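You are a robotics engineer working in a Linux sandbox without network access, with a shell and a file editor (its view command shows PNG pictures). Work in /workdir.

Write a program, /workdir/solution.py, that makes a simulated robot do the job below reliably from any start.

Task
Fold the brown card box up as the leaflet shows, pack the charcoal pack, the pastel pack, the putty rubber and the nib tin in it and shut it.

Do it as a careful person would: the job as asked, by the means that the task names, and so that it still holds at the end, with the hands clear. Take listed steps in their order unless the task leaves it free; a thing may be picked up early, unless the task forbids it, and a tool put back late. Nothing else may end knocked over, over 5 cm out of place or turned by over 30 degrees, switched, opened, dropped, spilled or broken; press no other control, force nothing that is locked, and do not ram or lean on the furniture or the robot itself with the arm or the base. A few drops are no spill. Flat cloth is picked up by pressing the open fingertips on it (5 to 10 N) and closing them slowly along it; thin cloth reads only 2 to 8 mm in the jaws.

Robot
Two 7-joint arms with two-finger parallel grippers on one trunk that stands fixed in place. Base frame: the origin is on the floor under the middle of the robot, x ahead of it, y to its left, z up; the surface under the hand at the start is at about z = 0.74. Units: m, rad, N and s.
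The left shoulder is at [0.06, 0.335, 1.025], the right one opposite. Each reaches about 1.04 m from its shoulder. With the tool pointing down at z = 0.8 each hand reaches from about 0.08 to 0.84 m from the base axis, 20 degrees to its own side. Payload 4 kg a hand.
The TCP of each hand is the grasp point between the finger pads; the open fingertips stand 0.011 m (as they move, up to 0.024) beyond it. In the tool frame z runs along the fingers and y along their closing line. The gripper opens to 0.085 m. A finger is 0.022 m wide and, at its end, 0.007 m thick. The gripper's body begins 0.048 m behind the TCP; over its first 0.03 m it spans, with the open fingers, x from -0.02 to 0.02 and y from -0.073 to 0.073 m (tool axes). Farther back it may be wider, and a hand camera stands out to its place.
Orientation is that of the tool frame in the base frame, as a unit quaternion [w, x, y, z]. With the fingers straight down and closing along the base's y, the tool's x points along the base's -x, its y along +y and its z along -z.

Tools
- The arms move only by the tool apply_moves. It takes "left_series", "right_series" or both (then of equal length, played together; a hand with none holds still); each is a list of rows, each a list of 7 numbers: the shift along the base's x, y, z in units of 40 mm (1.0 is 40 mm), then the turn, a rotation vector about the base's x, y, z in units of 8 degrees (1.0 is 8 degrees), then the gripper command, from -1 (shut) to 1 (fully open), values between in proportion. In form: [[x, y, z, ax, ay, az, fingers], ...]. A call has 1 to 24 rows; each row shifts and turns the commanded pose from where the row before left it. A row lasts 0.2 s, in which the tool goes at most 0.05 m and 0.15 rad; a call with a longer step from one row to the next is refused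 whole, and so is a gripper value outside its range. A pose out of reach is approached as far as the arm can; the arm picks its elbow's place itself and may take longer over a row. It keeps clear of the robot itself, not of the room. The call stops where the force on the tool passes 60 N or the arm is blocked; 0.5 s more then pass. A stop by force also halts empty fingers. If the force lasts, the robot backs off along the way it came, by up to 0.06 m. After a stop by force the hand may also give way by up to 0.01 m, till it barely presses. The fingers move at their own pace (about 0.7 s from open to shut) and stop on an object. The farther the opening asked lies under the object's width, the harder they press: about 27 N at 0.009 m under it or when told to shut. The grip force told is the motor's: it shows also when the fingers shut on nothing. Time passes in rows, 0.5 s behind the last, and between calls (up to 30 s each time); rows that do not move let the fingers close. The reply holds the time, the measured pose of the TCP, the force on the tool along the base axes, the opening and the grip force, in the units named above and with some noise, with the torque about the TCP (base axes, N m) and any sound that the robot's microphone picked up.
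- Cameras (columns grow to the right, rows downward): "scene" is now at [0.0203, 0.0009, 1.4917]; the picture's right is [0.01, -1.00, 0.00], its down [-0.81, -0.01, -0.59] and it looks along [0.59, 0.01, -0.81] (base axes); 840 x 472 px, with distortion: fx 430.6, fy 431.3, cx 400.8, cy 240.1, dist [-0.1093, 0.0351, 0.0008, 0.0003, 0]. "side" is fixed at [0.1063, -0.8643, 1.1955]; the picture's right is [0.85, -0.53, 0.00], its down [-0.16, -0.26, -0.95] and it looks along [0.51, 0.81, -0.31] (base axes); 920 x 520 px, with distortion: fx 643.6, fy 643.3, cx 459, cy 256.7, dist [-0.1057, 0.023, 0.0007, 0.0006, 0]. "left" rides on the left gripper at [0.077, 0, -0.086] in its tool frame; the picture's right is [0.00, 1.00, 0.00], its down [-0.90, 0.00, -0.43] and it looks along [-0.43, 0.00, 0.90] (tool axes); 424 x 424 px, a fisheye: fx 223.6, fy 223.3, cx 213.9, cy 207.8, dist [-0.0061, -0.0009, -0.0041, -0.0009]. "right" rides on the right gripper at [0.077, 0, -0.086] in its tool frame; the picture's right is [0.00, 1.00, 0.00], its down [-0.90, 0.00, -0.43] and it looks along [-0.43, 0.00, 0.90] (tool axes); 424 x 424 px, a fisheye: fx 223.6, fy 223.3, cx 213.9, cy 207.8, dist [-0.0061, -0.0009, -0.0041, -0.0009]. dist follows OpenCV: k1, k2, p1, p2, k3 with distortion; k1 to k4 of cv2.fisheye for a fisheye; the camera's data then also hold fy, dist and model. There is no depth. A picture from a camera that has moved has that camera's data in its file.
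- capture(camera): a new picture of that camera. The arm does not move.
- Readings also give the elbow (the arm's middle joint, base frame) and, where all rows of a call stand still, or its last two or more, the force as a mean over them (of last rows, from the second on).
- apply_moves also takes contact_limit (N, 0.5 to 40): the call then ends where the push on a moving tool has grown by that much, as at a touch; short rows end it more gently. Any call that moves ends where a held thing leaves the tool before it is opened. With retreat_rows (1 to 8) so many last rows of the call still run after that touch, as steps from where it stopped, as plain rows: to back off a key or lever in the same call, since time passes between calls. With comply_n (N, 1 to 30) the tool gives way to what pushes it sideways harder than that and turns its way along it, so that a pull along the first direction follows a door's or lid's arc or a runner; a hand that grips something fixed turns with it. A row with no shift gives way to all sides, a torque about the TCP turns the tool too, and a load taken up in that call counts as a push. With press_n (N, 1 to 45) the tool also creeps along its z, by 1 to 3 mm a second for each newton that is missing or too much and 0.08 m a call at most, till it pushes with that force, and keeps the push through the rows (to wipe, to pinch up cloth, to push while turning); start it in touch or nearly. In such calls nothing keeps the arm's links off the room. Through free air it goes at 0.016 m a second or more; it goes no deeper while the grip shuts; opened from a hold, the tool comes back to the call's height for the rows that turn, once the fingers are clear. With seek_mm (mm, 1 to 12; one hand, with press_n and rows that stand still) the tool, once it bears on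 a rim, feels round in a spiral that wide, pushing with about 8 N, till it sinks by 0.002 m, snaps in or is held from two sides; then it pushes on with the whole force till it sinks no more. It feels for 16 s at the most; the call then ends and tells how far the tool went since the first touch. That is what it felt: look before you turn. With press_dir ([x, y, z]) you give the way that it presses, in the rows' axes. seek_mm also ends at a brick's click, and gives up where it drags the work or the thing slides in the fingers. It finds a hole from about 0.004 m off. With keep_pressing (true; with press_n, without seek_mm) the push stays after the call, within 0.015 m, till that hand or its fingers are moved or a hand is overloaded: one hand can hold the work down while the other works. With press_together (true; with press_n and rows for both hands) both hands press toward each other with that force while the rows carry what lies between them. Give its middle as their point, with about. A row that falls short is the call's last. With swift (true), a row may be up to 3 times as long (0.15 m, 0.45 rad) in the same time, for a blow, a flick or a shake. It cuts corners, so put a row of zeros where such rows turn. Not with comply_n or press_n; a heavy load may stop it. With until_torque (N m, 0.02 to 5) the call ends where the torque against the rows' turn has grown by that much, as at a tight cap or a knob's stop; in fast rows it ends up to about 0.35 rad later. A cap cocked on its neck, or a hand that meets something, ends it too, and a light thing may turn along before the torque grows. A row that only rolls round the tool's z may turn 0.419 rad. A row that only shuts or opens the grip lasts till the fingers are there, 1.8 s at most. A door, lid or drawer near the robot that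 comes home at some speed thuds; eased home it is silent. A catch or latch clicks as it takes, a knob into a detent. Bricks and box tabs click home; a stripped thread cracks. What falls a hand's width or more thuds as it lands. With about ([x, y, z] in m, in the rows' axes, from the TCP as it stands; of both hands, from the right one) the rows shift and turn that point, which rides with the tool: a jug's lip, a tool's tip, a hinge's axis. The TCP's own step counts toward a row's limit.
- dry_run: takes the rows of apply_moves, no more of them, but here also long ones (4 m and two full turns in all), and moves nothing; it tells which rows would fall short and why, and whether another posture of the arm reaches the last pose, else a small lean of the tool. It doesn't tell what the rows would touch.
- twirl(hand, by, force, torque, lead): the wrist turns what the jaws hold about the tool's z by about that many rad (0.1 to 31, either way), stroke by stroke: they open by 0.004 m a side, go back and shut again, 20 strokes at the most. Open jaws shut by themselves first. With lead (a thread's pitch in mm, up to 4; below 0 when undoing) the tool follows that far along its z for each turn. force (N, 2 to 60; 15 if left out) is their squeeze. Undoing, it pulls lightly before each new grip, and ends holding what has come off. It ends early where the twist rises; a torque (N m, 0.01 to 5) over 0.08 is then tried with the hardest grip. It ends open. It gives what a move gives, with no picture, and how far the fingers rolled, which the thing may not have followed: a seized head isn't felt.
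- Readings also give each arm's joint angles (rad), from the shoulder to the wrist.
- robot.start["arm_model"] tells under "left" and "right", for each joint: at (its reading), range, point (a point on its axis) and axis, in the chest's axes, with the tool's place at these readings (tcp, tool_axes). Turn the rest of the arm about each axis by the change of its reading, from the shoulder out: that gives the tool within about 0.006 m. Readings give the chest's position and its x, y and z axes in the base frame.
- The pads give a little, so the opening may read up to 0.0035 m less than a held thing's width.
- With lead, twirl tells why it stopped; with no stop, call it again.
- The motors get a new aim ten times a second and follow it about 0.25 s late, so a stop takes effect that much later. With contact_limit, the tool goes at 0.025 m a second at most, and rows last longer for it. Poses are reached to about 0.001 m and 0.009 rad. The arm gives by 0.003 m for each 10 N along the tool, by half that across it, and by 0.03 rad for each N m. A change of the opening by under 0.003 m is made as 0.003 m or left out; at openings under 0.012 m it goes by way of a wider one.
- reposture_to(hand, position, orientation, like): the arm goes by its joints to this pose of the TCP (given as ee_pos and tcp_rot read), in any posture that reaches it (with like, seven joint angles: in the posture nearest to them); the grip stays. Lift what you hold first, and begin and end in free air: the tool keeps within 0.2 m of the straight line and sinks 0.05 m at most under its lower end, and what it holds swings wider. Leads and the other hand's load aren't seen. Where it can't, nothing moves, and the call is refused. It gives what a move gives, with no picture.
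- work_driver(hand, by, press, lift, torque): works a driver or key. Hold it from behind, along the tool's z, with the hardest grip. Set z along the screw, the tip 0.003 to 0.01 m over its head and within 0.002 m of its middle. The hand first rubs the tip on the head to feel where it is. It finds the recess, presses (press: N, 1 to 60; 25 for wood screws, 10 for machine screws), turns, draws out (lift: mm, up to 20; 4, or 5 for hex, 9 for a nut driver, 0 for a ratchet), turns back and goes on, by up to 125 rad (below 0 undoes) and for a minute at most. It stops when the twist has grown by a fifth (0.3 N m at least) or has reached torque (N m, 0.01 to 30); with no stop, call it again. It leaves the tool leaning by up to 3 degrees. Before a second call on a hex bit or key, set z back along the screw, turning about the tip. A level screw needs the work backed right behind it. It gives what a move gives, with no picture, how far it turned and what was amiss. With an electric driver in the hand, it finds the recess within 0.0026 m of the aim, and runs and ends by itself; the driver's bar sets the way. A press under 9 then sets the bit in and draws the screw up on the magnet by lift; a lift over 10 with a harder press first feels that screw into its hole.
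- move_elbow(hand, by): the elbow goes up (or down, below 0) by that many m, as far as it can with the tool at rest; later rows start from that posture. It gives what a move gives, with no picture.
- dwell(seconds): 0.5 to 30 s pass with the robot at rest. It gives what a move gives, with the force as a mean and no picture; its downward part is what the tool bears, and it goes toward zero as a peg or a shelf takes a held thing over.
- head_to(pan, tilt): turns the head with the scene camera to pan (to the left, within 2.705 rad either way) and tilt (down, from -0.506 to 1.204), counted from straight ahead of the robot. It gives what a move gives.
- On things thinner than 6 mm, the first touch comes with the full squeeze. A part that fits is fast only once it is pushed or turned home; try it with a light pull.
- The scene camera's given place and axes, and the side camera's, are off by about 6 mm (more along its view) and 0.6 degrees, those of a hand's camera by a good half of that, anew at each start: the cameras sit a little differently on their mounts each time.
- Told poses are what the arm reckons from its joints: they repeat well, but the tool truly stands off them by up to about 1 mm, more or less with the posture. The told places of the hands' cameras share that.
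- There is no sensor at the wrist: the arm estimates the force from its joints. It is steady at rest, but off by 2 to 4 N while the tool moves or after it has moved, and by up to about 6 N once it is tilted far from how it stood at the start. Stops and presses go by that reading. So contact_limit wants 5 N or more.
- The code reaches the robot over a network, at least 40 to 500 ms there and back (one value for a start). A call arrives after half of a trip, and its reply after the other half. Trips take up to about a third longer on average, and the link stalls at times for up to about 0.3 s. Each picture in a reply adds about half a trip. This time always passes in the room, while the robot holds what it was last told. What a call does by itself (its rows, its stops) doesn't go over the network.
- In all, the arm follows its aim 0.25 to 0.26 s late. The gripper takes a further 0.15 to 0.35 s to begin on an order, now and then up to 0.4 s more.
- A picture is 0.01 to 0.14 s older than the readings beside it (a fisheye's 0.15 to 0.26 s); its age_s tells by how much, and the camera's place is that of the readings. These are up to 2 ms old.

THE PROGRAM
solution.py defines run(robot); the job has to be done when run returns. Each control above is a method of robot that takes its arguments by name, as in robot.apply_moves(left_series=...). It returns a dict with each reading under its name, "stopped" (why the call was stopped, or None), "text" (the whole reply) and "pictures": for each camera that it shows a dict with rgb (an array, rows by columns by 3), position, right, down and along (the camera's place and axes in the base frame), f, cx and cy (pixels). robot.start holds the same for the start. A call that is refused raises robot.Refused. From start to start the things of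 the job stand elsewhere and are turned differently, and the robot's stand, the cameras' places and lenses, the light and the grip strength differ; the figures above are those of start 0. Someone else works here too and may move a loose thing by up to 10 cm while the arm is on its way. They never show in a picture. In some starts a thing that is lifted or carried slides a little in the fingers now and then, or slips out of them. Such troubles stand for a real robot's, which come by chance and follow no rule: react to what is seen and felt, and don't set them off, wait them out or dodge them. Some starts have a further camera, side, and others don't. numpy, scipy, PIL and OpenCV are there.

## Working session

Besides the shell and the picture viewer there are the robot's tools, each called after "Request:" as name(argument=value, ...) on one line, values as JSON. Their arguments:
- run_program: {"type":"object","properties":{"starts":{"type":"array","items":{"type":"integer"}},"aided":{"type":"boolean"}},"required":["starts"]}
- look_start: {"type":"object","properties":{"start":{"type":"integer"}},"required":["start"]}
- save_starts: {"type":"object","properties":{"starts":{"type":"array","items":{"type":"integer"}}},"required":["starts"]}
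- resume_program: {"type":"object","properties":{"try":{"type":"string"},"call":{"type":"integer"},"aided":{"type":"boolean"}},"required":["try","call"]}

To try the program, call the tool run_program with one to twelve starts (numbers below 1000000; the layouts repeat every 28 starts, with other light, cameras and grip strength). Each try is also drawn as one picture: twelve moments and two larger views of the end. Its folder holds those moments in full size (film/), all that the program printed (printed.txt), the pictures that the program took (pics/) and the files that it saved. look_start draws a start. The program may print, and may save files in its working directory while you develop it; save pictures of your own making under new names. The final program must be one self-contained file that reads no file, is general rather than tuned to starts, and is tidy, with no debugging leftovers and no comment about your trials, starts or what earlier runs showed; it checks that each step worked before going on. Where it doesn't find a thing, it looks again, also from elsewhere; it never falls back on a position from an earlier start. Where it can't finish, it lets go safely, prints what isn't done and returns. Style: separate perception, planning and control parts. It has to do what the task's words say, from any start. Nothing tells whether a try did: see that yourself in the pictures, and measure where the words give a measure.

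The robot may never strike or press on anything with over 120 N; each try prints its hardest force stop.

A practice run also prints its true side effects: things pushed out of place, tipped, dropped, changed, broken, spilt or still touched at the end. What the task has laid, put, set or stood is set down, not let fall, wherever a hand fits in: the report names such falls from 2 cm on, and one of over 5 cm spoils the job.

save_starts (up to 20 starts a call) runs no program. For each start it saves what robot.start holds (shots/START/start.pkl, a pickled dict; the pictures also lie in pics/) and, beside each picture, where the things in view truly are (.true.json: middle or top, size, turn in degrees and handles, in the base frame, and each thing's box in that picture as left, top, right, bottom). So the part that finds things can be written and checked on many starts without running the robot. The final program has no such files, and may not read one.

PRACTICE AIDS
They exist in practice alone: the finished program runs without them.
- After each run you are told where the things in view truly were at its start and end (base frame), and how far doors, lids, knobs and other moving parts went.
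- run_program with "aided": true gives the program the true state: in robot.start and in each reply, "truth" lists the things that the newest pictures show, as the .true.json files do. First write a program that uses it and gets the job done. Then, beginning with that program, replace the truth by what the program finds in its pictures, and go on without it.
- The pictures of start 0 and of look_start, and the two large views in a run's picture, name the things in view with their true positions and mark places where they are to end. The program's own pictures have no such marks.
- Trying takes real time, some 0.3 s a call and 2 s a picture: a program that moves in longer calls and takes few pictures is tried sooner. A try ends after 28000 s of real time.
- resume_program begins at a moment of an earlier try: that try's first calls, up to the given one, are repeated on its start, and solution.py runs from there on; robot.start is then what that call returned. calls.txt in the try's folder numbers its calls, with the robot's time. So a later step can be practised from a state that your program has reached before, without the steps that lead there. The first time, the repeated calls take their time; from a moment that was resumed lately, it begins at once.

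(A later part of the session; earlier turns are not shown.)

Request:
run_program(starts=[0,1,2,3,5,6,7,8,9,10,11,12], aided=true)

```text
start 0: the program ran to its end; ended at 2368 s after 831 calls; force stops 0; side effects: cb pastels was dropped, not set down; pastel pack was let fall 5 cm into its place; putty rubber was let fall 4 cm into its place; nib tin was let fall 4 cm into its place; picture: runs/051_start0/film.png
truly, at the start (base frame, m): brown card box middle [0.567, 0.183, 0.741], turned 38.0 degrees; charcoal pack middle [0.645, -0.137, 0.757], turned -78.0 degrees; brown card box inside top [0.566, 0.184, 0.743], turned 38.0 degrees; pastel pack middle [0.576, -0.148, 0.757], turned -80.0 degrees; putty rubber middle [0.506, -0.159, 0.756], turned -82.0 degrees; nib tin middle [0.437, -0.169, 0.757], turned -81.0 degrees; goods board middle [0.538, -0.154, 0.744], turned -81.0 degrees; brown card box left back ear middle [0.415, 0.19, 0.741], turned to 0.0 degrees (shut 90.0, open 0.0); brown card box left side middle [0.476, 0.112, 0.741], turned to 0.0 degrees (shut 90.0, open 0.0); box leaflet middle [0.862, -0.276, 0.873], turned -85.0 degrees; brown card box back wall middle [0.505, 0.262, 0.741], turned to -0.0 degrees (shut 90.0, open 0.0); brown card box left lid wing middle [0.362, 0.274, 0.741], turned to 0.0 degrees (shut 90.0, open 0.0); brown card box lid middle [0.446, 0.336, 0.741], turned to 0.0 degrees (shut 90.0, open 0.0); brown card box left front ear middle [0.54, 0.031, 0.741], turned to -0.0 degrees (shut 90.0, open 0.0); brown card box front wall middle [0.629, 0.104, 0.741], turned to -0.0 degrees (shut 90.0, open 0.0); brown card box wall top middle [0.646, 0.083, 0.741], turned to -0.0 degrees (shut 90.0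, open 0.0)
truly, at the end (base frame, m): brown card box middle [0.483, 0.102, 0.741], turned -10.0 degrees; charcoal pack middle [0.479, 0.105, 0.752], turned -96.0 degrees; brown card box inside top [0.484, 0.104, 0.743], turned -10.0 degrees; pastel pack middle [0.441, 0.094, 0.752], turned -96.0 degrees; putty rubber middle [0.525, 0.057, 0.751], turned -84.0 degrees; nib tin middle [0.536, 0.122, 0.752], turned 99.0 degrees; brown card box left back ear middle [0.432, 0.186, 0.765], turned to 89.5 degrees (shut 90.0, open 0.0); brown card box back wall middle [0.497, 0.179, 0.765], turned to 87.5 degrees (shut 90.0, open 0.0); goods board middle [0.541, -0.153, 0.744], turned -81.0 degrees; brown card box left lid wing middle [0.4, 0.122, 0.767], turned to 94.9 degrees (shut 90.0, open 0.0); brown card box left side middle [0.393, 0.119, 0.765], turned to 89.7 degrees (shut 90.0, open 0.0); brown card box right back ear middle [0.56, 0.163, 0.765], turned to 89.5 degrees (shut 90.0, open 0.0); brown card box lid middle [0.485, 0.109, 0.785], turned to 95.1 degrees (shut 90.0, open 0.0); brown card box right lid wing middle [0.569, 0.092, 0.767], turned to 94.3 degrees (shut 90.0, open 0.0); brown card box wall top middle [0.47, 0.03, 0.789], turned to 78.7 degrees (shut 90.0, open 0.0); brown card box right side middle [0.574, 0.086, 0.765], turned to 89.7 degrees (shut 90.0, open 0.0)
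truly, parts that move: brown card box left back ear turns from 90 (shut) to 0 (open) degrees: 0 at the start, -18.4 to 158.5 on the way, 89.5 at the end; brown card box left side turns from 90 (shut) to 0 (open) degrees: 0 at the start, 0 to 142.7 on the way, 89.7 at the end; brown card box back wall turns from 90 (shut) to 0 (open) degrees: -0 at the start, -1.2 to 90.6 on the way, 87.5 at the end; brown card box left lid wing turns from 90 (shut) to 0 (open) degrees: 0 at the start, 0 to 161.1 on the way, 94.9 at the end; brown card box lid turns from 90 (shut) to 0 (open) degrees: 0 at the start, -1.3 to 95.2 on the way, 95.1 at the end; brown card box left front ear turns from 90 (shut) to 0 (open) degrees: -0 at the start, -18.5 to 157.2 on the way, 89.6 at the end; brown card box front wall turns from 90 (shut) to 0 (open) degrees: -0 at the start, -0 to 90.7 on the way, 89.5 at the end; brown card box wall top turns from 90 (shut) to 0 (open) degrees: -0 at the start, -0 to 82.6 on the way, 78.7 at the end
Trying to pack the pastel pack: the right hand closed and missed it.
Trying to pack the putty rubber: the right hand closed and missed it.
Trying to shut the lid: stopped in row 8 (right hand): the force on the tool changed by as much as was asked; the commanded pose now lies on the row's line, as far along as the tool got.
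DONE 831 2285

start 1: the program ran to its end; ended at 1984 s after 783 calls; force stops 0; side effects: charcoal pack was let fall 4 cm into its place; putty rubber was let fall 5 cm into its place; picture: runs/051_start1/film.png
truly, at the start (base frame, m): brown card box middle [0.501, 0.274, 0.741], turned -40.0 degrees; charcoal pack middle [0.595, -0.031, 0.757], turned -51.0 degrees; brown card box inside top [0.503, 0.275, 0.743], turned -40.0 degrees; pastel pack middle [0.538, -0.072, 0.757], turned -53.0 degrees; putty rubber middle [0.481, -0.112, 0.756], turned -55.0 degrees; nib tin middle [0.424, -0.153, 0.757], turned -54.0 degrees; brown card box back wall middle [0.566, 0.351, 0.741], turned to -0.0 degrees (shut 90.0, open 0.0); brown card box right back ear middle [0.654, 0.277, 0.741], turned to 0.0 degrees (shut 90.0, open 0.0); brown card box right side middle [0.59, 0.2, 0.741], turned to 0.0 degrees (shut 90.0, open 0.0); brown card box left back ear middle [0.477, 0.424, 0.741], turned to 0.0 degrees (shut 90.0, open 0.0); brown card box left side middle [0.413, 0.348, 0.741], turned to 0.0 degrees (shut 90.0, open 0.0); brown card box lid middle [0.627, 0.424, 0.741], turned to 0.0 degrees (shut 90.0, open 0.0); brown card box front wall middle [0.437, 0.197, 0.741], turned to -0.0 degrees (shut 90.0, open 0.0); brown card box right lid wing middle [0.709, 0.359, 0.741], turned to 0.0 degrees (shut 90.0, open 0.0); brown card box left lid wing middle [0.548, 0.493, 0.741], turned to 0.0 degrees (shut 90.0, open 0.0); brown card box wall top middle [0.42, 0.177, 0.741], turned to -0.0 degrees (shut 90.0, open 0.0)
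truly, at the end (base frame, m): brown card box middle [0.411, 0.178, 0.741], turned 11.0 degrees; charcoal pack middle [0.414, 0.181, 0.752], turned -75.0 degrees; brown card box inside top [0.411, 0.18, 0.743], turned 11.0 degrees; pastel pack middle [0.363, 0.171, 0.752], turned -78.0 degrees; putty rubber middle [0.457, 0.157, 0.751], turned 103.0 degrees; nib tin middle [0.456, 0.215, 0.752], turned -73.0 degrees; brown card box back wall middle [0.397, 0.254, 0.765], turned to 87.5 degrees (shut 90.0, open 0.0); brown card box right back ear middle [0.462, 0.262, 0.765], turned to 89.4 degrees (shut 90.0, open 0.0); brown card box left back ear middle [0.334, 0.238, 0.765], turned to 89.4 degrees (shut 90.0, open 0.0); brown card box lid middle [0.41, 0.185, 0.785], turned to 95.1 degrees (shut 90.0, open 0.0); brown card box right lid wing middle [0.495, 0.199, 0.767], turned to 93.2 degrees (shut 90.0, open 0.0); brown card box right side middle [0.501, 0.195, 0.765], turned to 89.7 degrees (shut 90.0, open 0.0); brown card box left lid wing middle [0.326, 0.167, 0.767], turned to 94.0 degrees (shut 90.0, open 0.0); brown card box left side middle [0.321, 0.161, 0.765], turned to 89.7 degrees (shut 90.0, open 0.0); brown card box wall top middle [0.425, 0.106, 0.789], turned to 84.6 degrees (shut 90.0, open 0.0); goods board middle [0.507, -0.094, 0.744], turned -54.0 degrees
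truly, parts that move: brown card box back wall turns from 90 (shut) to 0 (open) degrees: -0 at the start, -0.9 to 90.6 on the way, 87.5 at the end; brown card box right back ear turns from 90 (shut) to 0 (open) degrees: 0 at the start, -23.3 to 158.1 on the way, 89.4 at the end; brown card box right side turns from 90 (shut) to 0 (open) degrees: 0 at the start, 0 to 144.5 on the way, 89.7 at the end; brown card box left back ear turns from 90 (shut) to 0 (open) degrees: 0 at the start, -26.1 to 157.9 on the way, 89.4 at the end; brown card box left side turns from 90 (shut) to 0 (open) degrees: 0 at the start, 0 to 145.5 on the way, 89.7 at the end; brown card box lid turns from 90 (shut) to 0 (open) degrees: 0 at the start, -1 to 95.2 on the way, 95.1 at the end; brown card box front wall turns from 90 (shut) to 0 (open) degrees: -0 at the start, -0 to 90.8 on the way, 89.4 at the end; brown card box right lid wing turns from 90 (shut) to 0 (open) degrees: 0 at the start, 0 to 157.8 on the way, 93.2 at the end
Trying to pack the pastel pack: the right hand is 9 mm off its aim and feels 2 N.
Trying to pack the pastel pack: the right hand closed and missed it.
Trying to pack the putty rubber: the right hand closed and missed it.
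DONE 783 1993

start 2: the program ran to its end; ended at 1826 s after 636 calls; force stops 0; side effects: cb pastels was dropped, not set down; pastel pack was let fall 6 cm into its place; picture: runs/051_start2/film.png
truly, at the start (base frame, m): brown card box middle [0.474, 0.068, 0.741], turned -56.0 degrees; charcoal pack middle [0.443, -0.382, 0.757], turned 137.0 degrees; brown card box inside top [0.476, 0.068, 0.743], turned -56.0 degrees; pastel pack middle [0.493, -0.334, 0.757], turned 135.0 degrees; putty rubber middle [0.544, -0.285, 0.756], turned 133.0 degrees; nib tin middle [0.595, -0.237, 0.757], turned 134.0 degrees; brown card box front wall middle [0.392, 0.011, 0.741], turned to -0.0 degrees (shut 90.0, open 0.0); brown card box left side middle [0.41, 0.163, 0.741], turned to 0.0 degrees (shut 90.0, open 0.0); brown card box wall top middle [0.369, -0.004, 0.741], turned to -0.0 degrees (shut 90.0, open 0.0); brown card box back wall middle [0.557, 0.124, 0.741], turned to -0.0 degrees (shut 90.0, open 0.0); brown card box right side middle [0.539, -0.028, 0.741], turned to 0.0 degrees (shut 90.0, open 0.0); brown card box left front ear middle [0.325, 0.105, 0.741], turned to -0.0 degrees (shut 90.0, open 0.0); brown card box inner wall middle [0.347, -0.019, 0.741], turned to -0.0 degrees (shut 90.0, open 0.0); goods board middle [0.521, -0.307, 0.744], turned 134.0 degrees; brown card box left back ear middle [0.492, 0.219, 0.741], turned to 0.0 degrees (shut 90.0, open 0.0); brown card box right front ear middle [0.454, -0.085, 0.741], turned to -0.0 degrees (shut 90.0, open 0.0)
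truly, at the end (base frame, m): brown card box middle [0.423, 0.16, 0.741], turned 0.0 degrees; charcoal pack middle [0.423, 0.16, 0.752], turned 89.0 degrees; brown card box inside top [0.423, 0.161, 0.743], turned 0.0 degrees; pastel pack middle [0.381, 0.135, 0.752], turned 92.0 degrees; putty rubber middle [0.544, -0.285, 0.756], turned 133.0 degrees; nib tin middle [0.595, -0.237, 0.757], turned 134.0 degrees; brown card box lid flap middle [0.424, 0.389, 0.87], turned to 62.2 degrees (shut 90.0, open 0.0); brown card box left lid wing middle [0.339, 0.325, 0.827], turned to 95.2 degrees (shut 90.0, open 0.0); brown card box lid middle [0.424, 0.333, 0.81], turned to -1.1 degrees (shut 90.0, open 0.0); brown card box right lid wing middle [0.51, 0.325, 0.827], turned to 94.6 degrees (shut 90.0, open 0.0); goods board middle [0.521, -0.307, 0.744], turned 134.0 degrees; brown card box back wall middle [0.424, 0.255, 0.755], turned to 36.0 degrees (shut 90.0, open 0.0); brown card box left back ear middle [0.358, 0.232, 0.765], turned to 92.7 degrees (shut 90.0, open 0.0); brown card box right back ear middle [0.489, 0.231, 0.765], turned to 92.4 degrees (shut 90.0, open 0.0); brown card box left side middle [0.332, 0.16, 0.765], turned to 88.9 degrees (shut 90.0, open 0.0); brown card box right side middle [0.515, 0.159, 0.765], turned to 88.8 degrees (shut 90.0, open 0.0)
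truly, parts that move: brown card box front wall turns from 90 (shut) to 0 (open) degrees: -0 at the start, -0 to 90.7 on the way, 89.5 at the end; brown card box left side turns from 90 (shut) to 0 (open) degrees: 0 at the start, 0 to 147.8 on the way, 88.9 at the end; brown card box wall top turns from 90 (shut) to 0 (open) degrees: -0 at the start, -0 to 81.7 on the way, 77.6 at the end; brown card box back wall turns from 90 (shut) to 0 (open) degrees: -0 at the start, -1.1 to 90 on the way, 36 at the end; brown card box right side turns from 90 (shut) to 0 (open) degrees: 0 at the start, 0 to 146.5 on the way, 88.8 at the end; brown card box left front ear turns from 90 (shut) to 0 (open) degrees: -0 at the start, -32.6 to 159.5 on the way, 89.6 at the end; brown card box inner wall turns from 90 (shut) to 0 (open) degrees: -0 at the start, -0 to 130.3 on the way, 101.3 at the end; brown card box left back ear turns from 90 (shut) to 0 (open) degrees: 0 at the start, -32.5 to 157.9 on the way, 92.7 at the end
Trying to pack the pastel pack: the right hand closed and missed it.
Trying to pack the pastel pack: the right hand closed and missed it.
Trying to pack the pastel pack: the right hand closed and missed it.
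Trying to pack the pastel pack: the right hand closed and missed it.
Trying to pack the pastel pack: the right hand closed and missed it.
Not done: could not pack the pastel pack.

start 3: the program ran to its end; ended at 1994 s after 810 calls; force stops 0; side effects: none; picture: runs/051_start3/film.png
truly, at the start (base frame, m): brown card box middle [0.46, 0.129, 0.741], turned -73.0 degrees; charcoal pack middle [0.461, -0.291, 0.757], turned -138.0 degrees; brown card box inside top [0.462, 0.13, 0.743], turned -73.0 degrees; pastel pack middle [0.418, -0.236, 0.757], turned -140.0 degrees; putty rubber middle [0.374, -0.181, 0.756], turned -143.0 degrees; nib tin middle [0.331, -0.126, 0.757], turned -142.0 degrees; brown card box back wall middle [0.556, 0.159, 0.741], turned to -0.0 degrees (shut 90.0, open 0.0); goods board middle [0.394, -0.206, 0.744], turned -142.0 degrees; brown card box left back ear middle [0.521, 0.269, 0.741], turned to 0.0 degrees (shut 90.0, open 0.0); brown card box left side middle [0.426, 0.239, 0.741], turned to 0.0 degrees (shut 90.0, open 0.0); brown card box lid middle [0.647, 0.187, 0.741], turned to 0.0 degrees (shut 90.0, open 0.0); brown card box left lid wing middle [0.619, 0.288, 0.741], turned to 0.0 degrees (shut 90.0, open 0.0); brown card box right back ear middle [0.589, 0.049, 0.741], turned to 0.0 degrees (shut 90.0, open 0.0); box leaflet middle [0.82, -0.319, 0.873], turned -98.0 degrees; brown card box right side middle [0.494, 0.019, 0.741], turned to 0.0 degrees (shut 90.0, open 0.0); brown card box front wall middle [0.364, 0.1, 0.741], turned to -0.0 degrees (shut 90.0, open 0.0)
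truly, at the end (base frame, m): brown card box middle [0.48, 0.103, 0.741], turned -11.0 degrees; charcoal pack middle [0.478, 0.114, 0.752], turned -101.0 degrees; brown card box inside top [0.48, 0.104, 0.743], turned -11.0 degrees; pastel pack middle [0.432, 0.114, 0.752], turned -102.0 degrees; putty rubber middle [0.522, 0.07, 0.751], turned 79.0 degrees; nib tin middle [0.535, 0.121, 0.752], turned 128.0 degrees; goods board middle [0.394, -0.205, 0.744], turned -142.0 degrees; brown card box left back ear middle [0.43, 0.187, 0.765], turned to 89.6 degrees (shut 90.0, open 0.0); brown card box back wall middle [0.495, 0.179, 0.765], turned to 87.5 degrees (shut 90.0, open 0.0); brown card box left lid wing middle [0.397, 0.124, 0.767], turned to 95.5 degrees (shut 90.0, open 0.0); brown card box left side middle [0.39, 0.12, 0.765], turned to 89.7 degrees (shut 90.0, open 0.0); brown card box right back ear middle [0.558, 0.162, 0.765], turned to 89.6 degrees (shut 90.0, open 0.0); brown card box lid middle [0.481, 0.11, 0.785], turned to 95.1 degrees (shut 90.0, open 0.0); yellow t-shirt middle [0.532, 0.684, 0.775], its own corners (two of the hem, then the upper outer ends) [[0.506, 0.744, 0.741], [0.554, 0.693, 0.741], [0.52, 0.581, 0.742], [0.492, 0.66, 0.741]], the middle of its top edge [0.511, 0.668, 0.817], 17% lying open; brown card box right lid wing middle [0.565, 0.091, 0.767], turned to 93.2 degrees (shut 90.0, open 0.0); brown card box wall top middle [0.466, 0.031, 0.789], turned to 77.8 degrees (shut 90.0, open 0.0)
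truly, parts that move: brown card box back wall turns from 90 (shut) to 0 (open) degrees: -0 at the start, -1.2 to 90.6 on the way, 87.5 at the end; brown card box left back ear turns from 90 (shut) to 0 (open) degrees: 0 at the start, -27.9 to 157.2 on the way, 89.6 at the end; brown card box left side turns from 90 (shut) to 0 (open) degrees: 0 at the start, 0 to 146.5 on the way, 89.7 at the end; brown card box lid turns from 90 (shut) to 0 (open) degrees: 0 at the start, -0.8 to 95.1 on the way, 95.1 at the end; brown card box left lid wing turns from 90 (shut) to 0 (open) degrees: 0 at the start, 0 to 162 on the way, 95.5 at the end; brown card box right back ear turns from 90 (shut) to 0 (open) degrees: 0 at the start, -27.9 to 159.3 on the way, 89.6 at the end; brown card box right side turns from 90 (shut) to 0 (open) degrees: 0 at the start, 0 to 146.6 on the way, 89.7 at the end; brown card box front wall turns from 90 (shut) to 0 (open) degrees: -0 at the start, -0 to 90.7 on the way, 89.5 at the end
Trying to pack the pastel pack: it slipped out of the fingers.
Trying to pack the nib tin: it slipped out of the fingers.
DONE 810 2011

start 5: the program ran to its end; ended at 1943 s after 779 calls; force stops 0; side effects: none; picture: runs/051_start5/film.png
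truly, at the start (base frame, m): brown card box middle [0.428, 0.158, 0.741], turned -118.0 degrees; charcoal pack middle [0.353, -0.074, 0.757], turned 17.0 degrees; brown card box inside top [0.429, 0.157, 0.743], turned -118.0 degrees; pastel pack middle [0.37, -0.142, 0.757], turned 15.0 degrees; putty rubber middle [0.387, -0.21, 0.756], turned 13.0 degrees; nib tin middle [0.403, -0.278, 0.757], turned 14.0 degrees; brown card box back wall middle [0.516, 0.11, 0.741], turned to -0.0 degrees (shut 90.0, open 0.0); brown card box left back ear middle [0.57, 0.211, 0.741], turned to 0.0 degrees (shut 90.0, open 0.0); brown card box left side middle [0.483, 0.259, 0.741], turned to 0.0 degrees (shut 90.0, open 0.0); brown card box lid middle [0.6, 0.065, 0.741], turned to 0.0 degrees (shut 90.0, open 0.0); brown card box left lid wing middle [0.652, 0.156, 0.741], turned to 0.0 degrees (shut 90.0, open 0.0); brown card box right back ear middle [0.461, 0.009, 0.741], turned to 0.0 degrees (shut 90.0, open 0.0); brown card box right side middle [0.373, 0.056, 0.741], turned to 0.0 degrees (shut 90.0, open 0.0); brown card box front wall middle [0.34, 0.205, 0.741], turned to -0.0 degrees (shut 90.0, open 0.0); brown card box left front ear middle [0.392, 0.308, 0.741], turned to -0.0 degrees (shut 90.0, open 0.0); brown card box right lid wing middle [0.553, -0.029, 0.741], turned to 0.0 degrees (shut 90.0, open 0.0)
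truly, at the end (base frame, m): brown card box middle [0.496, 0.087, 0.741], turned 0.0 degrees; charcoal pack middle [0.49, 0.088, 0.752], turned -88.0 degrees; brown card box inside top [0.496, 0.089, 0.743], turned 0.0 degrees; pastel pack middle [0.446, 0.09, 0.752], turned -91.0 degrees; putty rubber middle [0.544, 0.062, 0.751], turned -90.0 degrees; nib tin middle [0.545, 0.112, 0.752], turned -63.0 degrees; goods board middle [0.38, -0.18, 0.744], turned 14.0 degrees; brown card box left back ear middle [0.431, 0.161, 0.765], turned to 89.4 degrees (shut 90.0, open 0.0); brown card box back wall middle [0.496, 0.165, 0.765], turned to 87.5 degrees (shut 90.0, open 0.0); brown card box right back ear middle [0.561, 0.16, 0.765], turned to 89.6 degrees (shut 90.0, open 0.0); yellow t-shirt middle [0.532, 0.684, 0.775], its own corners (two of the hem, then the upper outer ends) [[0.507, 0.744, 0.741], [0.554, 0.693, 0.741], [0.52, 0.58, 0.742], [0.492, 0.66, 0.741]], the middle of its top edge [0.511, 0.668, 0.817], 17% lying open; brown card box left lid wing middle [0.41, 0.092, 0.767], turned to 94.2 degrees (shut 90.0, open 0.0); brown card box lid middle [0.496, 0.094, 0.785], turned to 95.1 degrees (shut 90.0, open 0.0); brown card box left side middle [0.404, 0.087, 0.765], turned to 89.7 degrees (shut 90.0, open 0.0); brown card box wall top middle [0.496, 0.013, 0.789], turned to 82.5 degrees (shut 90.0, open 0.0); brown card box left front ear middle [0.433, 0.014, 0.765], turned to 89.6 degrees (shut 90.0, open 0.0)
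truly, parts that move: brown card box back wall turns from 90 (shut) to 0 (open) degrees: -0 at the start, -1.2 to 90.6 on the way, 87.5 at the end; brown card box left back ear turns from 90 (shut) to 0 (open) degrees: 0 at the start, -23.7 to 157.2 on the way, 89.4 at the end; brown card box left side turns from 90 (shut) to 0 (open) degrees: 0 at the start, 0 to 144.6 on the way, 89.7 at the end; brown card box lid turns from 90 (shut) to 0 (open) degrees: 0 at the start, -1 to 95.2 on the way, 95.1 at the end; brown card box left lid wing turns from 90 (shut) to 0 (open) degrees: 0 at the start, 0 to 160.2 on the way, 94.2 at the end; brown card box right back ear turns from 90 (shut) to 0 (open) degrees: 0 at the start, -22.5 to 158.5 on the way, 89.6 at the end; brown card box right side turns from 90 (shut) to 0 (open) degrees: 0 at the start, 0 to 144.2 on the way, 89.7 at the end; brown card box front wall turns from 90 (shut) to 0 (open) degrees: -0 at the start, -0 to 90.7 on the way, 89.4 at the end
Trying to pack the putty rubber: the right hand closed and missed it.
DONE 779 2007

start 6: the program ran to its end; ended at 1828 s after 635 calls; force stops 0; side effects: none; picture: runs/051_start6/film.png
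truly, at the start (base frame, m): brown card box middle [0.395, 0.139, 0.741], turned -76.0 degrees; charcoal pack middle [0.549, -0.084, 0.757], turned -76.0 degrees; brown card box inside top [0.397, 0.139, 0.743], turned -76.0 degrees; pastel pack middle [0.48, -0.097, 0.757], turned -78.0 degrees; putty rubber middle [0.412, -0.11, 0.756], turned -80.0 degrees; nib tin middle [0.343, -0.123, 0.757], turned -79.0 degrees; brown card box back wall middle [0.492, 0.163, 0.741], turned to -0.0 degrees (shut 90.0, open 0.0); brown card box lid middle [0.585, 0.185, 0.741], turned to 0.0 degrees (shut 90.0, open 0.0); goods board middle [0.443, -0.104, 0.744], turned -79.0 degrees; brown card box right back ear middle [0.519, 0.051, 0.741], turned to 0.0 degrees (shut 90.0, open 0.0); brown card box left back ear middle [0.465, 0.274, 0.741], turned to 0.0 degrees (shut 90.0, open 0.0); brown card box right lid wing middle [0.613, 0.084, 0.741], turned to 0.0 degrees (shut 90.0, open 0.0); brown card box left lid wing middle [0.563, 0.288, 0.741], turned to 0.0 degrees (shut 90.0, open 0.0); brown card box lid flap middle [0.673, 0.207, 0.741], turned to 0.0 degrees (shut 90.0, open 0.0); box leaflet middle [0.722, -0.319, 0.873], turned -86.0 degrees; brown card box right side middle [0.422, 0.027, 0.741], turned to 0.0 degrees (shut 90.0, open 0.0)
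truly, at the end (base frame, m): brown card box middle [0.383, -0.571, 0.741], turned 11.0 degrees; charcoal pack middle [0.38, -0.551, 0.752], turned -79.0 degrees; brown card box inside top [0.383, -0.569, 0.743], turned 11.0 degrees; pastel pack middle [0.491, -0.267, 0.749], turned -90.0 degrees; putty rubber middle [0.412, -0.11, 0.756], turned -80.0 degrees; nib tin middle [0.343, -0.112, 0.757], turned -80.0 degrees; brown card box lid flap middle [0.342, -0.357, 0.883], turned to 61.0 degrees (shut 90.0, open 0.0); brown card box right lid wing middle [0.437, -0.399, 0.834], turned to 95.1 degrees (shut 90.0, open 0.0); brown card box lid middle [0.352, -0.406, 0.818], turned to -0.2 degrees (shut 90.0, open 0.0); brown card box left lid wing middle [0.27, -0.432, 0.834], turned to 95.6 degrees (shut 90.0, open 0.0); brown card box back wall middle [0.365, -0.478, 0.757], turned to 40.4 degrees (shut 90.0, open 0.0); brown card box right back ear middle [0.433, -0.487, 0.765], turned to 92.3 degrees (shut 90.0, open 0.0); brown card box left back ear middle [0.306, -0.512, 0.765], turned to 92.6 degrees (shut 90.0, open 0.0); brown card box right side middle [0.473, -0.553, 0.765], turned to 90.2 degrees (shut 90.0, open 0.0); goods board middle [0.443, -0.104, 0.744], turned -79.0 degrees; brown card box left side middle [0.293, -0.588, 0.765], turned to 89.4 degrees (shut 90.0, open 0.0)
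truly, parts that move: brown card box back wall turns from 90 (shut) to 0 (open) degrees: -0 at the start, -1 to 90.6 on the way, 40.4 at the end; brown card box lid turns from 90 (shut) to 0 (open) degrees: 0 at the start, -1.2 to 0.3 on the way, -0.2 at the end; brown card box right back ear turns from 90 (shut) to 0 (open) degrees: 0 at the start, -24.4 to 157.6 on the way, 92.3 at the end; brown card box left back ear turns from 90 (shut) to 0 (open) degrees: 0 at the start, -27.9 to 158.1 on the way, 92.6 at the end; brown card box right lid wing turns from 90 (shut) to 0 (open) degrees: 0 at the start, 0 to 161.1 on the way, 95.1 at the end; brown card box left lid wing turns from 90 (shut) to 0 (open) degrees: 0 at the start, 0 to 160.9 on the way, 95.6 at the end; brown card box lid flap turns from 90 (shut) to 0 (open) degrees: 0 at the start, 0 to 104.6 on the way, 61 at the end; brown card box right side turns from 90 (shut) to 0 (open) degrees: 0 at the start, 0 to 144.9 on the way, 90.2 at the end
Trying to pack the pastel pack: the right hand is 39 mm off its aim and feels 2 N.
Trying to pack the pastel pack: the right hand closed and missed it.
Trying to pack the pastel pack: the left hand is 71 mm off its aim and feels 5 N.
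Trying to pack the pastel pack: the left hand is 137 mm off its aim and feels 2 N.
Not done: the box is no longer recognised.

start 7: the program ran to its end; ended at 2045 s after 743 calls; force stops 0; side effects: cb nibs was dropped, not set down; nib tin was let fall 6 cm into its place; picture: runs/051_start7/film.png
truly, at the start (base frame, m): brown card box middle [0.383, 0.016, 0.741], turned -34.0 degrees; charcoal pack middle [0.554, -0.386, 0.757], turned -131.0 degrees; brown card box inside top [0.384, 0.017, 0.743], turned -34.0 degrees; pastel pack middle [0.504, -0.337, 0.757], turned -133.0 degrees; putty rubber middle [0.454, -0.288, 0.756], turned -135.0 degrees; nib tin middle [0.404, -0.239, 0.757], turned -134.0 degrees; brown card box front wall middle [0.327, -0.067, 0.741], turned to -0.0 degrees (shut 90.0, open 0.0); brown card box wall top middle [0.311, -0.089, 0.741], turned to -0.0 degrees (shut 90.0, open 0.0); brown card box right front ear middle [0.42, -0.133, 0.741], turned to -0.0 degrees (shut 90.0, open 0.0); brown card box inner wall middle [0.297, -0.111, 0.741], turned to 0.0 degrees (shut 90.0, open 0.0); brown card box right side middle [0.478, -0.049, 0.741], turned to 0.0 degrees (shut 90.0, open 0.0); brown card box left front ear middle [0.23, -0.004, 0.741], turned to -0.0 degrees (shut 90.0, open 0.0); brown card box left side middle [0.288, 0.081, 0.741], turned to 0.0 degrees (shut 90.0, open 0.0); brown card box back wall middle [0.44, 0.099, 0.741], turned to -0.0 degrees (shut 90.0, open 0.0); brown card box right back ear middle [0.534, 0.034, 0.741], turned to 0.0 degrees (shut 90.0, open 0.0); goods board middle [0.477, -0.31, 0.744], turned -134.0 degrees
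truly, at the end (base frame, m): brown card box middle [0.401, 0.163, 0.741], turned -1.0 degrees; charcoal pack middle [0.402, 0.168, 0.752], turned -93.0 degrees; brown card box inside top [0.401, 0.165, 0.743], turned -1.0 degrees; pastel pack middle [0.35, 0.167, 0.752], turned -91.0 degrees; putty rubber middle [0.449, 0.139, 0.751], turned -91.0 degrees; nib tin middle [0.451, 0.187, 0.752], turned -168.0 degrees; goods board middle [0.478, -0.311, 0.744], turned -134.0 degrees; brown card box back wall middle [0.403, 0.241, 0.765], turned to 87.5 degrees (shut 90.0, open 0.0); brown card box left back ear middle [0.337, 0.238, 0.765], turned to 89.5 degrees (shut 90.0, open 0.0); brown card box right back ear middle [0.468, 0.235, 0.765], turned to 89.6 degrees (shut 90.0, open 0.0); yellow t-shirt middle [0.532, 0.584, 0.775], its own corners (two of the hem, then the upper outer ends) [[0.506, 0.644, 0.741], [0.554, 0.593, 0.741], [0.526, 0.478, 0.747], [0.492, 0.56, 0.741]], the middle of its top edge [0.511, 0.568, 0.817], 17% lying open; brown card box lid middle [0.401, 0.17, 0.785], turned to 95.0 degrees (shut 90.0, open 0.0); brown card box left lid wing middle [0.316, 0.17, 0.767], turned to 95.0 degrees (shut 90.0, open 0.0); brown card box right lid wing middle [0.487, 0.166, 0.767], turned to 94.5 degrees (shut 90.0, open 0.0); brown card box left side middle [0.309, 0.165, 0.765], turned to 89.6 degrees (shut 90.0, open 0.0); brown card box right side middle [0.493, 0.161, 0.765], turned to 89.6 degrees (shut 90.0, open 0.0)
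truly, parts that move: brown card box front wall turns from 90 (shut) to 0 (open) degrees: -0 at the start, -0 to 90.7 on the way, 89.5 at the end; brown card box wall top turns from 90 (shut) to 0 (open) degrees: -0 at the start, -0 to 81.4 on the way, 78 at the end; brown card box right front ear turns from 90 (shut) to 0 (open) degrees: -0 at the start, -24.8 to 160.9 on the way, 89.6 at the end; brown card box inner wall turns from 90 (shut) to 0 (open) degrees: 0 at the start, 0 to 127.1 on the way, 101.1 at the end; brown card box right side turns from 90 (shut) to 0 (open) degrees: 0 at the start, 0 to 145 on the way, 89.6 at the end; brown card box left front ear turns from 90 (shut) to 0 (open) degrees: -0 at the start, -27.9 to 157.6 on the way, 89.6 at the end; brown card box left side turns from 90 (shut) to 0 (open) degrees: 0 at the start, 0 to 146.5 on the way, 89.6 at the end; brown card box back wall turns from 90 (shut) to 0 (open) degrees: -0 at the start, -1.5 to 90.6 on the way, 87.5 at the end
Trying to pack the nib tin: the right hand closed and missed it.
DONE 743 2079

start 8: the program ran to its end; ended at 2050 s after 709 calls; force stops 0; side effects: none; picture: runs/051_start8/film.png
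truly, at the start (base frame, m): brown card box middle [0.403, 0.019, 0.741], turned -30.0 degrees; charcoal pack middle [0.284, -0.287, 0.757], turned 86.0 degrees; brown card box inside top [0.404, 0.021, 0.743], turned -30.0 degrees; pastel pack middle [0.353, -0.296, 0.757], turned 84.0 degrees; putty rubber middle [0.423, -0.305, 0.756], turned 81.0 degrees; nib tin middle [0.492, -0.315, 0.757], turned 82.0 degrees; brown card box front wall middle [0.352, -0.067, 0.741], turned to -0.0 degrees (shut 90.0, open 0.0); brown card box wall top middle [0.339, -0.09, 0.741], turned to -0.0 degrees (shut 90.0, open 0.0); brown card box inner wall middle [0.325, -0.113, 0.741], turned to 0.0 degrees (shut 90.0, open 0.0); brown card box left side middle [0.304, 0.078, 0.741], turned to 0.0 degrees (shut 90.0, open 0.0); brown card box left front ear middle [0.252, -0.011, 0.741], turned to -0.0 degrees (shut 90.0, open 0.0); brown card box right side middle [0.502, -0.039, 0.741], turned to 0.0 degrees (shut 90.0, open 0.0); brown card box right front ear middle [0.45, -0.127, 0.741], turned to -0.0 degrees (shut 90.0, open 0.0); brown card box back wall middle [0.454, 0.106, 0.741], turned to -0.0 degrees (shut 90.0, open 0.0); brown card box left back ear middle [0.354, 0.163, 0.741], turned to 0.0 degrees (shut 90.0, open 0.0); brown card box right back ear middle [0.553, 0.047, 0.741], turned to 0.0 degrees (shut 90.0, open 0.0)
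truly, at the end (base frame, m): brown card box middle [0.404, 0.168, 0.741], turned 0.0 degrees; charcoal pack middle [0.399, 0.174, 0.752], turned 91.0 degrees; brown card box inside top [0.404, 0.17, 0.743], turned 0.0 degrees; pastel pack middle [0.354, 0.173, 0.752], turned 90.0 degrees; putty rubber middle [0.453, 0.146, 0.751], turned -90.0 degrees; nib tin middle [0.455, 0.2, 0.752], turned 43.0 degrees; goods board middle [0.395, -0.301, 0.744], turned 83.0 degrees; brown card box back wall middle [0.405, 0.246, 0.765], turned to 87.5 degrees (shut 90.0, open 0.0); brown card box left back ear middle [0.34, 0.242, 0.765], turned to 89.5 degrees (shut 90.0, open 0.0); brown card box right back ear middle [0.47, 0.241, 0.765], turned to 89.5 degrees (shut 90.0, open 0.0); yellow t-shirt middle [0.532, 0.584, 0.775], its own corners (two of the hem, then the upper outer ends) [[0.507, 0.644, 0.741], [0.554, 0.593, 0.741], [0.518, 0.481, 0.745], [0.492, 0.56, 0.741]], the middle of its top edge [0.511, 0.568, 0.817], 17% lying open; brown card box lid middle [0.404, 0.175, 0.786], turned to 94.5 degrees (shut 90.0, open 0.0); brown card box left lid wing middle [0.319, 0.173, 0.768], turned to 94.8 degrees (shut 90.0, open 0.0); brown card box right lid wing middle [0.49, 0.172, 0.768], turned to 92.9 degrees (shut 90.0, open 0.0); brown card box left side middle [0.312, 0.169, 0.765], turned to 89.6 degrees (shut 90.0, open 0.0); brown card box right side middle [0.496, 0.167, 0.765], turned to 89.6 degrees (shut 90.0, open 0.0)
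truly, parts that move: brown card box front wall turns from 90 (shut) to 0 (open) degrees: -0 at the start, -0 to 90.7 on the way, 89.5 at the end; brown card box wall top turns from 90 (shut) to 0 (open) degrees: -0 at the start, -0 to 84.2 on the way, 80.6 at the end; brown card box inner wall turns from 90 (shut) to 0 (open) degrees: 0 at the start, 0 to 127.9 on the way, 98.6 at the end; brown card box left side turns from 90 (shut) to 0 (open) degrees: 0 at the start, 0 to 145.3 on the way, 89.6 at the end; brown card box left front ear turns from 90 (shut) to 0 (open) degrees: -0 at the start, -25.6 to 158.9 on the way, 89.6 at the end; brown card box right side turns from 90 (shut) to 0 (open) degrees: 0 at the start, 0 to 145.8 on the way, 89.6 at the end; brown card box right front ear turns from 90 (shut) to 0 (open) degrees: -0 at the start, -27 to 158.9 on the way, 89.6 at the end; brown card box back wall turns from 90 (shut) to 0 (open) degrees: -0 at the start, -1.1 to 90.6 on the way, 87.5 at the end
DONE 709 2107

start 9: the program ran to its end; ended at 2521 s after 937 calls; force stops 0; side effects: charcoal pack was let fall 5 cm into its place; nib tin was let fall 5 cm into its place; picture: runs/051_start9/film.png
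truly, at the start (base frame, m): brown card box middle [0.384, 0.215, 0.741], turned -66.0 degrees; charcoal pack middle [0.555, 0.027, 0.757], turned -18.0 degrees; brown card box inside top [0.386, 0.216, 0.743], turned -66.0 degrees; pastel pack middle [0.529, -0.038, 0.757], turned -21.0 degrees; putty rubber middle [0.503, -0.103, 0.756], turned -23.0 degrees; nib tin middle [0.477, -0.168, 0.757], turned -22.0 degrees; goods board middle [0.515, -0.073, 0.744], turned -22.0 degrees; brown card box back wall middle [0.476, 0.256, 0.741], turned to -0.0 degrees (shut 90.0, open 0.0); brown card box right back ear middle [0.522, 0.151, 0.741], turned to 0.0 degrees (shut 90.0, open 0.0); brown card box lid middle [0.563, 0.294, 0.741], turned to 0.0 degrees (shut 90.0, open 0.0); brown card box right lid wing middle [0.608, 0.2, 0.741], turned to 0.0 degrees (shut 90.0, open 0.0); brown card box right side middle [0.431, 0.11, 0.741], turned to 0.0 degrees (shut 90.0, open 0.0); brown card box left back ear middle [0.429, 0.361, 0.741], turned to 0.0 degrees (shut 90.0, open 0.0); brown card box left lid wing middle [0.523, 0.392, 0.741], turned to 0.0 degrees (shut 90.0, open 0.0); brown card box left side middle [0.337, 0.321, 0.741], turned to 0.0 degrees (shut 90.0, open 0.0); brown card box lid flap middle [0.645, 0.331, 0.741], turned to 0.0 degrees (shut 90.0, open 0.0)
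truly, at the end (base frame, m): brown card box middle [0.452, 0.159, 0.741], turned 0.0 degrees; charcoal pack middle [0.452, 0.165, 0.752], turned -92.0 degrees; brown card box inside top [0.452, 0.161, 0.743], turned 0.0 degrees; pastel pack middle [0.403, 0.164, 0.752], turned -90.0 degrees; putty rubber middle [0.499, 0.136, 0.751], turned -91.0 degrees; nib tin middle [0.493, 0.1, 0.764], turned -2.0 degrees; brown card box lid flap middle [0.452, 0.388, 0.872], turned to 60.8 degrees (shut 90.0, open 0.0); brown card box left lid wing middle [0.367, 0.324, 0.828], turned to 96.1 degrees (shut 90.0, open 0.0); brown card box lid middle [0.452, 0.332, 0.811], turned to -1.0 degrees (shut 90.0, open 0.0); brown card box right lid wing middle [0.537, 0.324, 0.828], turned to 97.8 degrees (shut 90.0, open 0.0); brown card box back wall middle [0.452, 0.255, 0.756], turned to 36.7 degrees (shut 90.0, open 0.0); brown card box left back ear middle [0.386, 0.232, 0.765], turned to 92.2 degrees (shut 90.0, open 0.0); brown card box right back ear middle [0.517, 0.231, 0.765], turned to 92.5 degrees (shut 90.0, open 0.0); brown card box left side middle [0.36, 0.16, 0.765], turned to 88.9 degrees (shut 90.0, open 0.0); brown card box right side middle [0.544, 0.159, 0.765], turned to 88.9 degrees (shut 90.0, open 0.0); goods board middle [0.515, -0.073, 0.744], turned -22.0 degrees
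truly, parts that move: brown card box back wall turns from 90 (shut) to 0 (open) degrees: -0 at the start, -1 to 90.7 on the way, 36.7 at the end; brown card box right back ear turns from 90 (shut) to 0 (open) degrees: 0 at the start, -27.9 to 157.5 on the way, 92.5 at the end; brown card box lid turns from 90 (shut) to 0 (open) degrees: 0 at the start, -1 to 0.3 on the way, -1 at the end; brown card box right lid wing turns from 90 (shut) to 0 (open) degrees: 0 at the start, 0 to 165.1 on the way, 97.8 at the end; brown card box right side turns from 90 (shut) to 0 (open) degrees: 0 at the start, 0 to 146.5 on the way, 88.9 at the end; brown card box left back ear turns from 90 (shut) to 0 (open) degrees: 0 at the start, -30.3 to 157 on the way, 92.2 at the end; brown card box left lid wing turns from 90 (shut) to 0 (open) degrees: 0 at the start, 0 to 161.7 on the way, 96.1 at the end; brown card box left side turns from 90 (shut) to 0 (open) degrees: 0 at the start, 0 to 147.3 on the way, 88.9 at the end
Trying to pack the nib tin: the right hand closed and missed it.
Trying to pack the nib tin: the right hand closed and missed it.
Trying to pack the nib tin: the right hand closed and missed it.
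Trying to pack the nib tin: the right hand closed and missed it.
Trying to pack the nib tin: the right hand closed and missed it.
Not done: could not pack the nib tin.

start 10: the program ran to its end; ended at 2210 s after 811 calls; force stops 0; side effects: putty rubber was let fall 5 cm into its place; picture: runs/051_start10/film.png
truly, at the start (base frame, m): brown card box middle [0.448, 0.204, 0.741], turned -109.0 degrees; charcoal pack middle [0.363, -0.029, 0.757], turned 29.0 degrees; brown card box inside top [0.45, 0.203, 0.743], turned -109.0 degrees; pastel pack middle [0.393, -0.092, 0.757], turned 27.0 degrees; putty rubber middle [0.423, -0.156, 0.756], turned 24.0 degrees; nib tin middle [0.453, -0.219, 0.757], turned 25.0 degrees; brown card box back wall middle [0.543, 0.171, 0.741], turned to -0.0 degrees (shut 90.0, open 0.0); brown card box left back ear middle [0.579, 0.28, 0.741], turned to 0.0 degrees (shut 90.0, open 0.0); brown card box right back ear middle [0.505, 0.063, 0.741], turned to 0.0 degrees (shut 90.0, open 0.0); brown card box lid middle [0.633, 0.141, 0.741], turned to 0.0 degrees (shut 90.0, open 0.0); brown card box left side middle [0.485, 0.313, 0.741], turned to 0.0 degrees (shut 90.0, open 0.0); brown card box right side middle [0.411, 0.095, 0.741], turned to 0.0 degrees (shut 90.0, open 0.0); goods board middle [0.41, -0.127, 0.744], turned 25.0 degrees; brown card box front wall middle [0.353, 0.236, 0.741], turned to -0.0 degrees (shut 90.0, open 0.0); brown card box left lid wing middle [0.669, 0.239, 0.741], turned to 0.0 degrees (shut 90.0, open 0.0); brown card box right lid wing middle [0.602, 0.04, 0.741], turned to 0.0 degrees (shut 90.0, open 0.0)
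truly, at the end (base frame, m): brown card box middle [0.47, 0.127, 0.741], turned 0.0 degrees; charcoal pack middle [0.473, 0.129, 0.752], turned 91.0 degrees; brown card box inside top [0.47, 0.129, 0.743], turned 0.0 degrees; pastel pack middle [0.421, 0.13, 0.752], turned 89.0 degrees; putty rubber middle [0.516, 0.094, 0.751], turned 86.0 degrees; nib tin middle [0.521, 0.156, 0.752], turned -10.0 degrees; brown card box left back ear middle [0.405, 0.201, 0.765], turned to 89.5 degrees (shut 90.0, open 0.0); brown card box back wall middle [0.471, 0.205, 0.765], turned to 87.5 degrees (shut 90.0, open 0.0); goods board middle [0.41, -0.127, 0.744], turned 25.0 degrees; brown card box right back ear middle [0.536, 0.2, 0.765], turned to 89.6 degrees (shut 90.0, open 0.0); brown card box lid middle [0.47, 0.134, 0.785], turned to 95.1 degrees (shut 90.0, open 0.0); brown card box left lid wing middle [0.385, 0.132, 0.767], turned to 96.8 degrees (shut 90.0, open 0.0); brown card box left side middle [0.378, 0.128, 0.765], turned to 89.7 degrees (shut 90.0, open 0.0); brown card box right lid wing middle [0.556, 0.131, 0.767], turned to 93.4 degrees (shut 90.0, open 0.0); brown card box right side middle [0.562, 0.126, 0.765], turned to 89.7 degrees (shut 90.0, open 0.0); brown card box wall top middle [0.469, 0.053, 0.789], turned to 78.3 degrees (shut 90.0, open 0.0)
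truly, parts that move: brown card box back wall turns from 90 (shut) to 0 (open) degrees: -0 at the start, -1 to 90.6 on the way, 87.5 at the end; brown card box left back ear turns from 90 (shut) to 0 (open) degrees: 0 at the start, -25.8 to 156.9 on the way, 89.5 at the end; brown card box right back ear turns from 90 (shut) to 0 (open) degrees: 0 at the start, -26.2 to 157.3 on the way, 89.6 at the end; brown card box lid turns from 90 (shut) to 0 (open) degrees: 0 at the start, -0.8 to 95.1 on the way, 95.1 at the end; brown card box left side turns from 90 (shut) to 0 (open) degrees: 0 at the start, 0 to 145.4 on the way, 89.7 at the end; brown card box right side turns from 90 (shut) to 0 (open) degrees: 0 at the start, 0 to 145.5 on the way, 89.7 at the end; brown card box front wall turns from 90 (shut) to 0 (open) degrees: -0 at the start, -0 to 90.7 on the way, 89.5 at the end; brown card box left lid wing turns from 90 (shut) to 0 (open) degrees: 0 at the start, 0 to 164.1 on the way, 96.8 at the end
Trying to pack the pastel pack: the right hand closed and missed it.
Trying to pack the putty rubber: the right hand closed and missed it.
DONE 811 2190

start 11: the program ran to its end; ended at 2614 s after 1045 calls; force stops 0; side effects: nib tin was let fall 3 cm into its place; picture: runs/051_start11/film.png
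truly, at the start (base frame, m): brown card box middle [0.459, 0.068, 0.741], turned -80.0 degrees; charcoal pack middle [0.481, -0.203, 0.757], turned 103.0 degrees; brown card box inside top [0.461, 0.069, 0.743], turned -80.0 degrees; pastel pack middle [0.551, -0.192, 0.757], turned 100.0 degrees; putty rubber middle [0.62, -0.181, 0.756], turned 98.0 degrees; nib tin middle [0.689, -0.169, 0.757], turned 99.0 degrees; goods board middle [0.588, -0.186, 0.744], turned 99.0 degrees; brown card box left side middle [0.439, 0.182, 0.741], turned to 0.0 degrees (shut 90.0, open 0.0); brown card box front wall middle [0.361, 0.051, 0.741], turned to -0.0 degrees (shut 90.0, open 0.0); brown card box left front ear middle [0.339, 0.164, 0.741], turned to -0.0 degrees (shut 90.0, open 0.0); brown card box back wall middle [0.558, 0.086, 0.741], turned to -0.0 degrees (shut 90.0, open 0.0); brown card box left back ear middle [0.538, 0.199, 0.741], turned to 0.0 degrees (shut 90.0, open 0.0); brown card box wall top middle [0.334, 0.046, 0.741], turned to -0.0 degrees (shut 90.0, open 0.0); brown card box inner wall middle [0.308, 0.042, 0.741], turned to -0.0 degrees (shut 90.0, open 0.0); brown card box right side middle [0.479, -0.045, 0.741], turned to 0.0 degrees (shut 90.0, open 0.0); brown card box right front ear middle [0.379, -0.063, 0.741], turned to -0.0 degrees (shut 90.0, open 0.0)
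truly, at the end (base frame, m): brown card box middle [0.422, 0.157, 0.741], turned -2.0 degrees; charcoal pack middle [0.422, 0.163, 0.752], turned 86.0 degrees; brown card box inside top [0.422, 0.159, 0.743], turned -2.0 degrees; pastel pack middle [0.371, 0.162, 0.752], turned 89.0 degrees; putty rubber middle [0.469, 0.134, 0.751], turned -92.0 degrees; nib tin middle [0.493, 0.122, 0.764], turned 92.0 degrees; brown card box back wall middle [0.424, 0.235, 0.765], turned to 87.4 degrees (shut 90.0, open 0.0); brown card box left back ear middle [0.359, 0.233, 0.765], turned to 89.4 degrees (shut 90.0, open 0.0); brown card box right back ear middle [0.489, 0.229, 0.765], turned to 89.4 degrees (shut 90.0, open 0.0); brown card box lid middle [0.422, 0.164, 0.787], turned to 93.7 degrees (shut 90.0, open 0.0); brown card box left lid wing middle [0.337, 0.164, 0.769], turned to 95.3 degrees (shut 90.0, open 0.0); brown card box left side middle [0.33, 0.16, 0.765], turned to 89.4 degrees (shut 90.0, open 0.0); brown card box right lid wing middle [0.508, 0.159, 0.769], turned to 92.2 degrees (shut 90.0, open 0.0); goods board middle [0.588, -0.186, 0.744], turned 99.0 degrees; brown card box right side middle [0.514, 0.155, 0.765], turned to 89.4 degrees (shut 90.0, open 0.0); brown card box wall top middle [0.42, 0.084, 0.789], turned to 76.5 degrees (shut 90.0, open 0.0)
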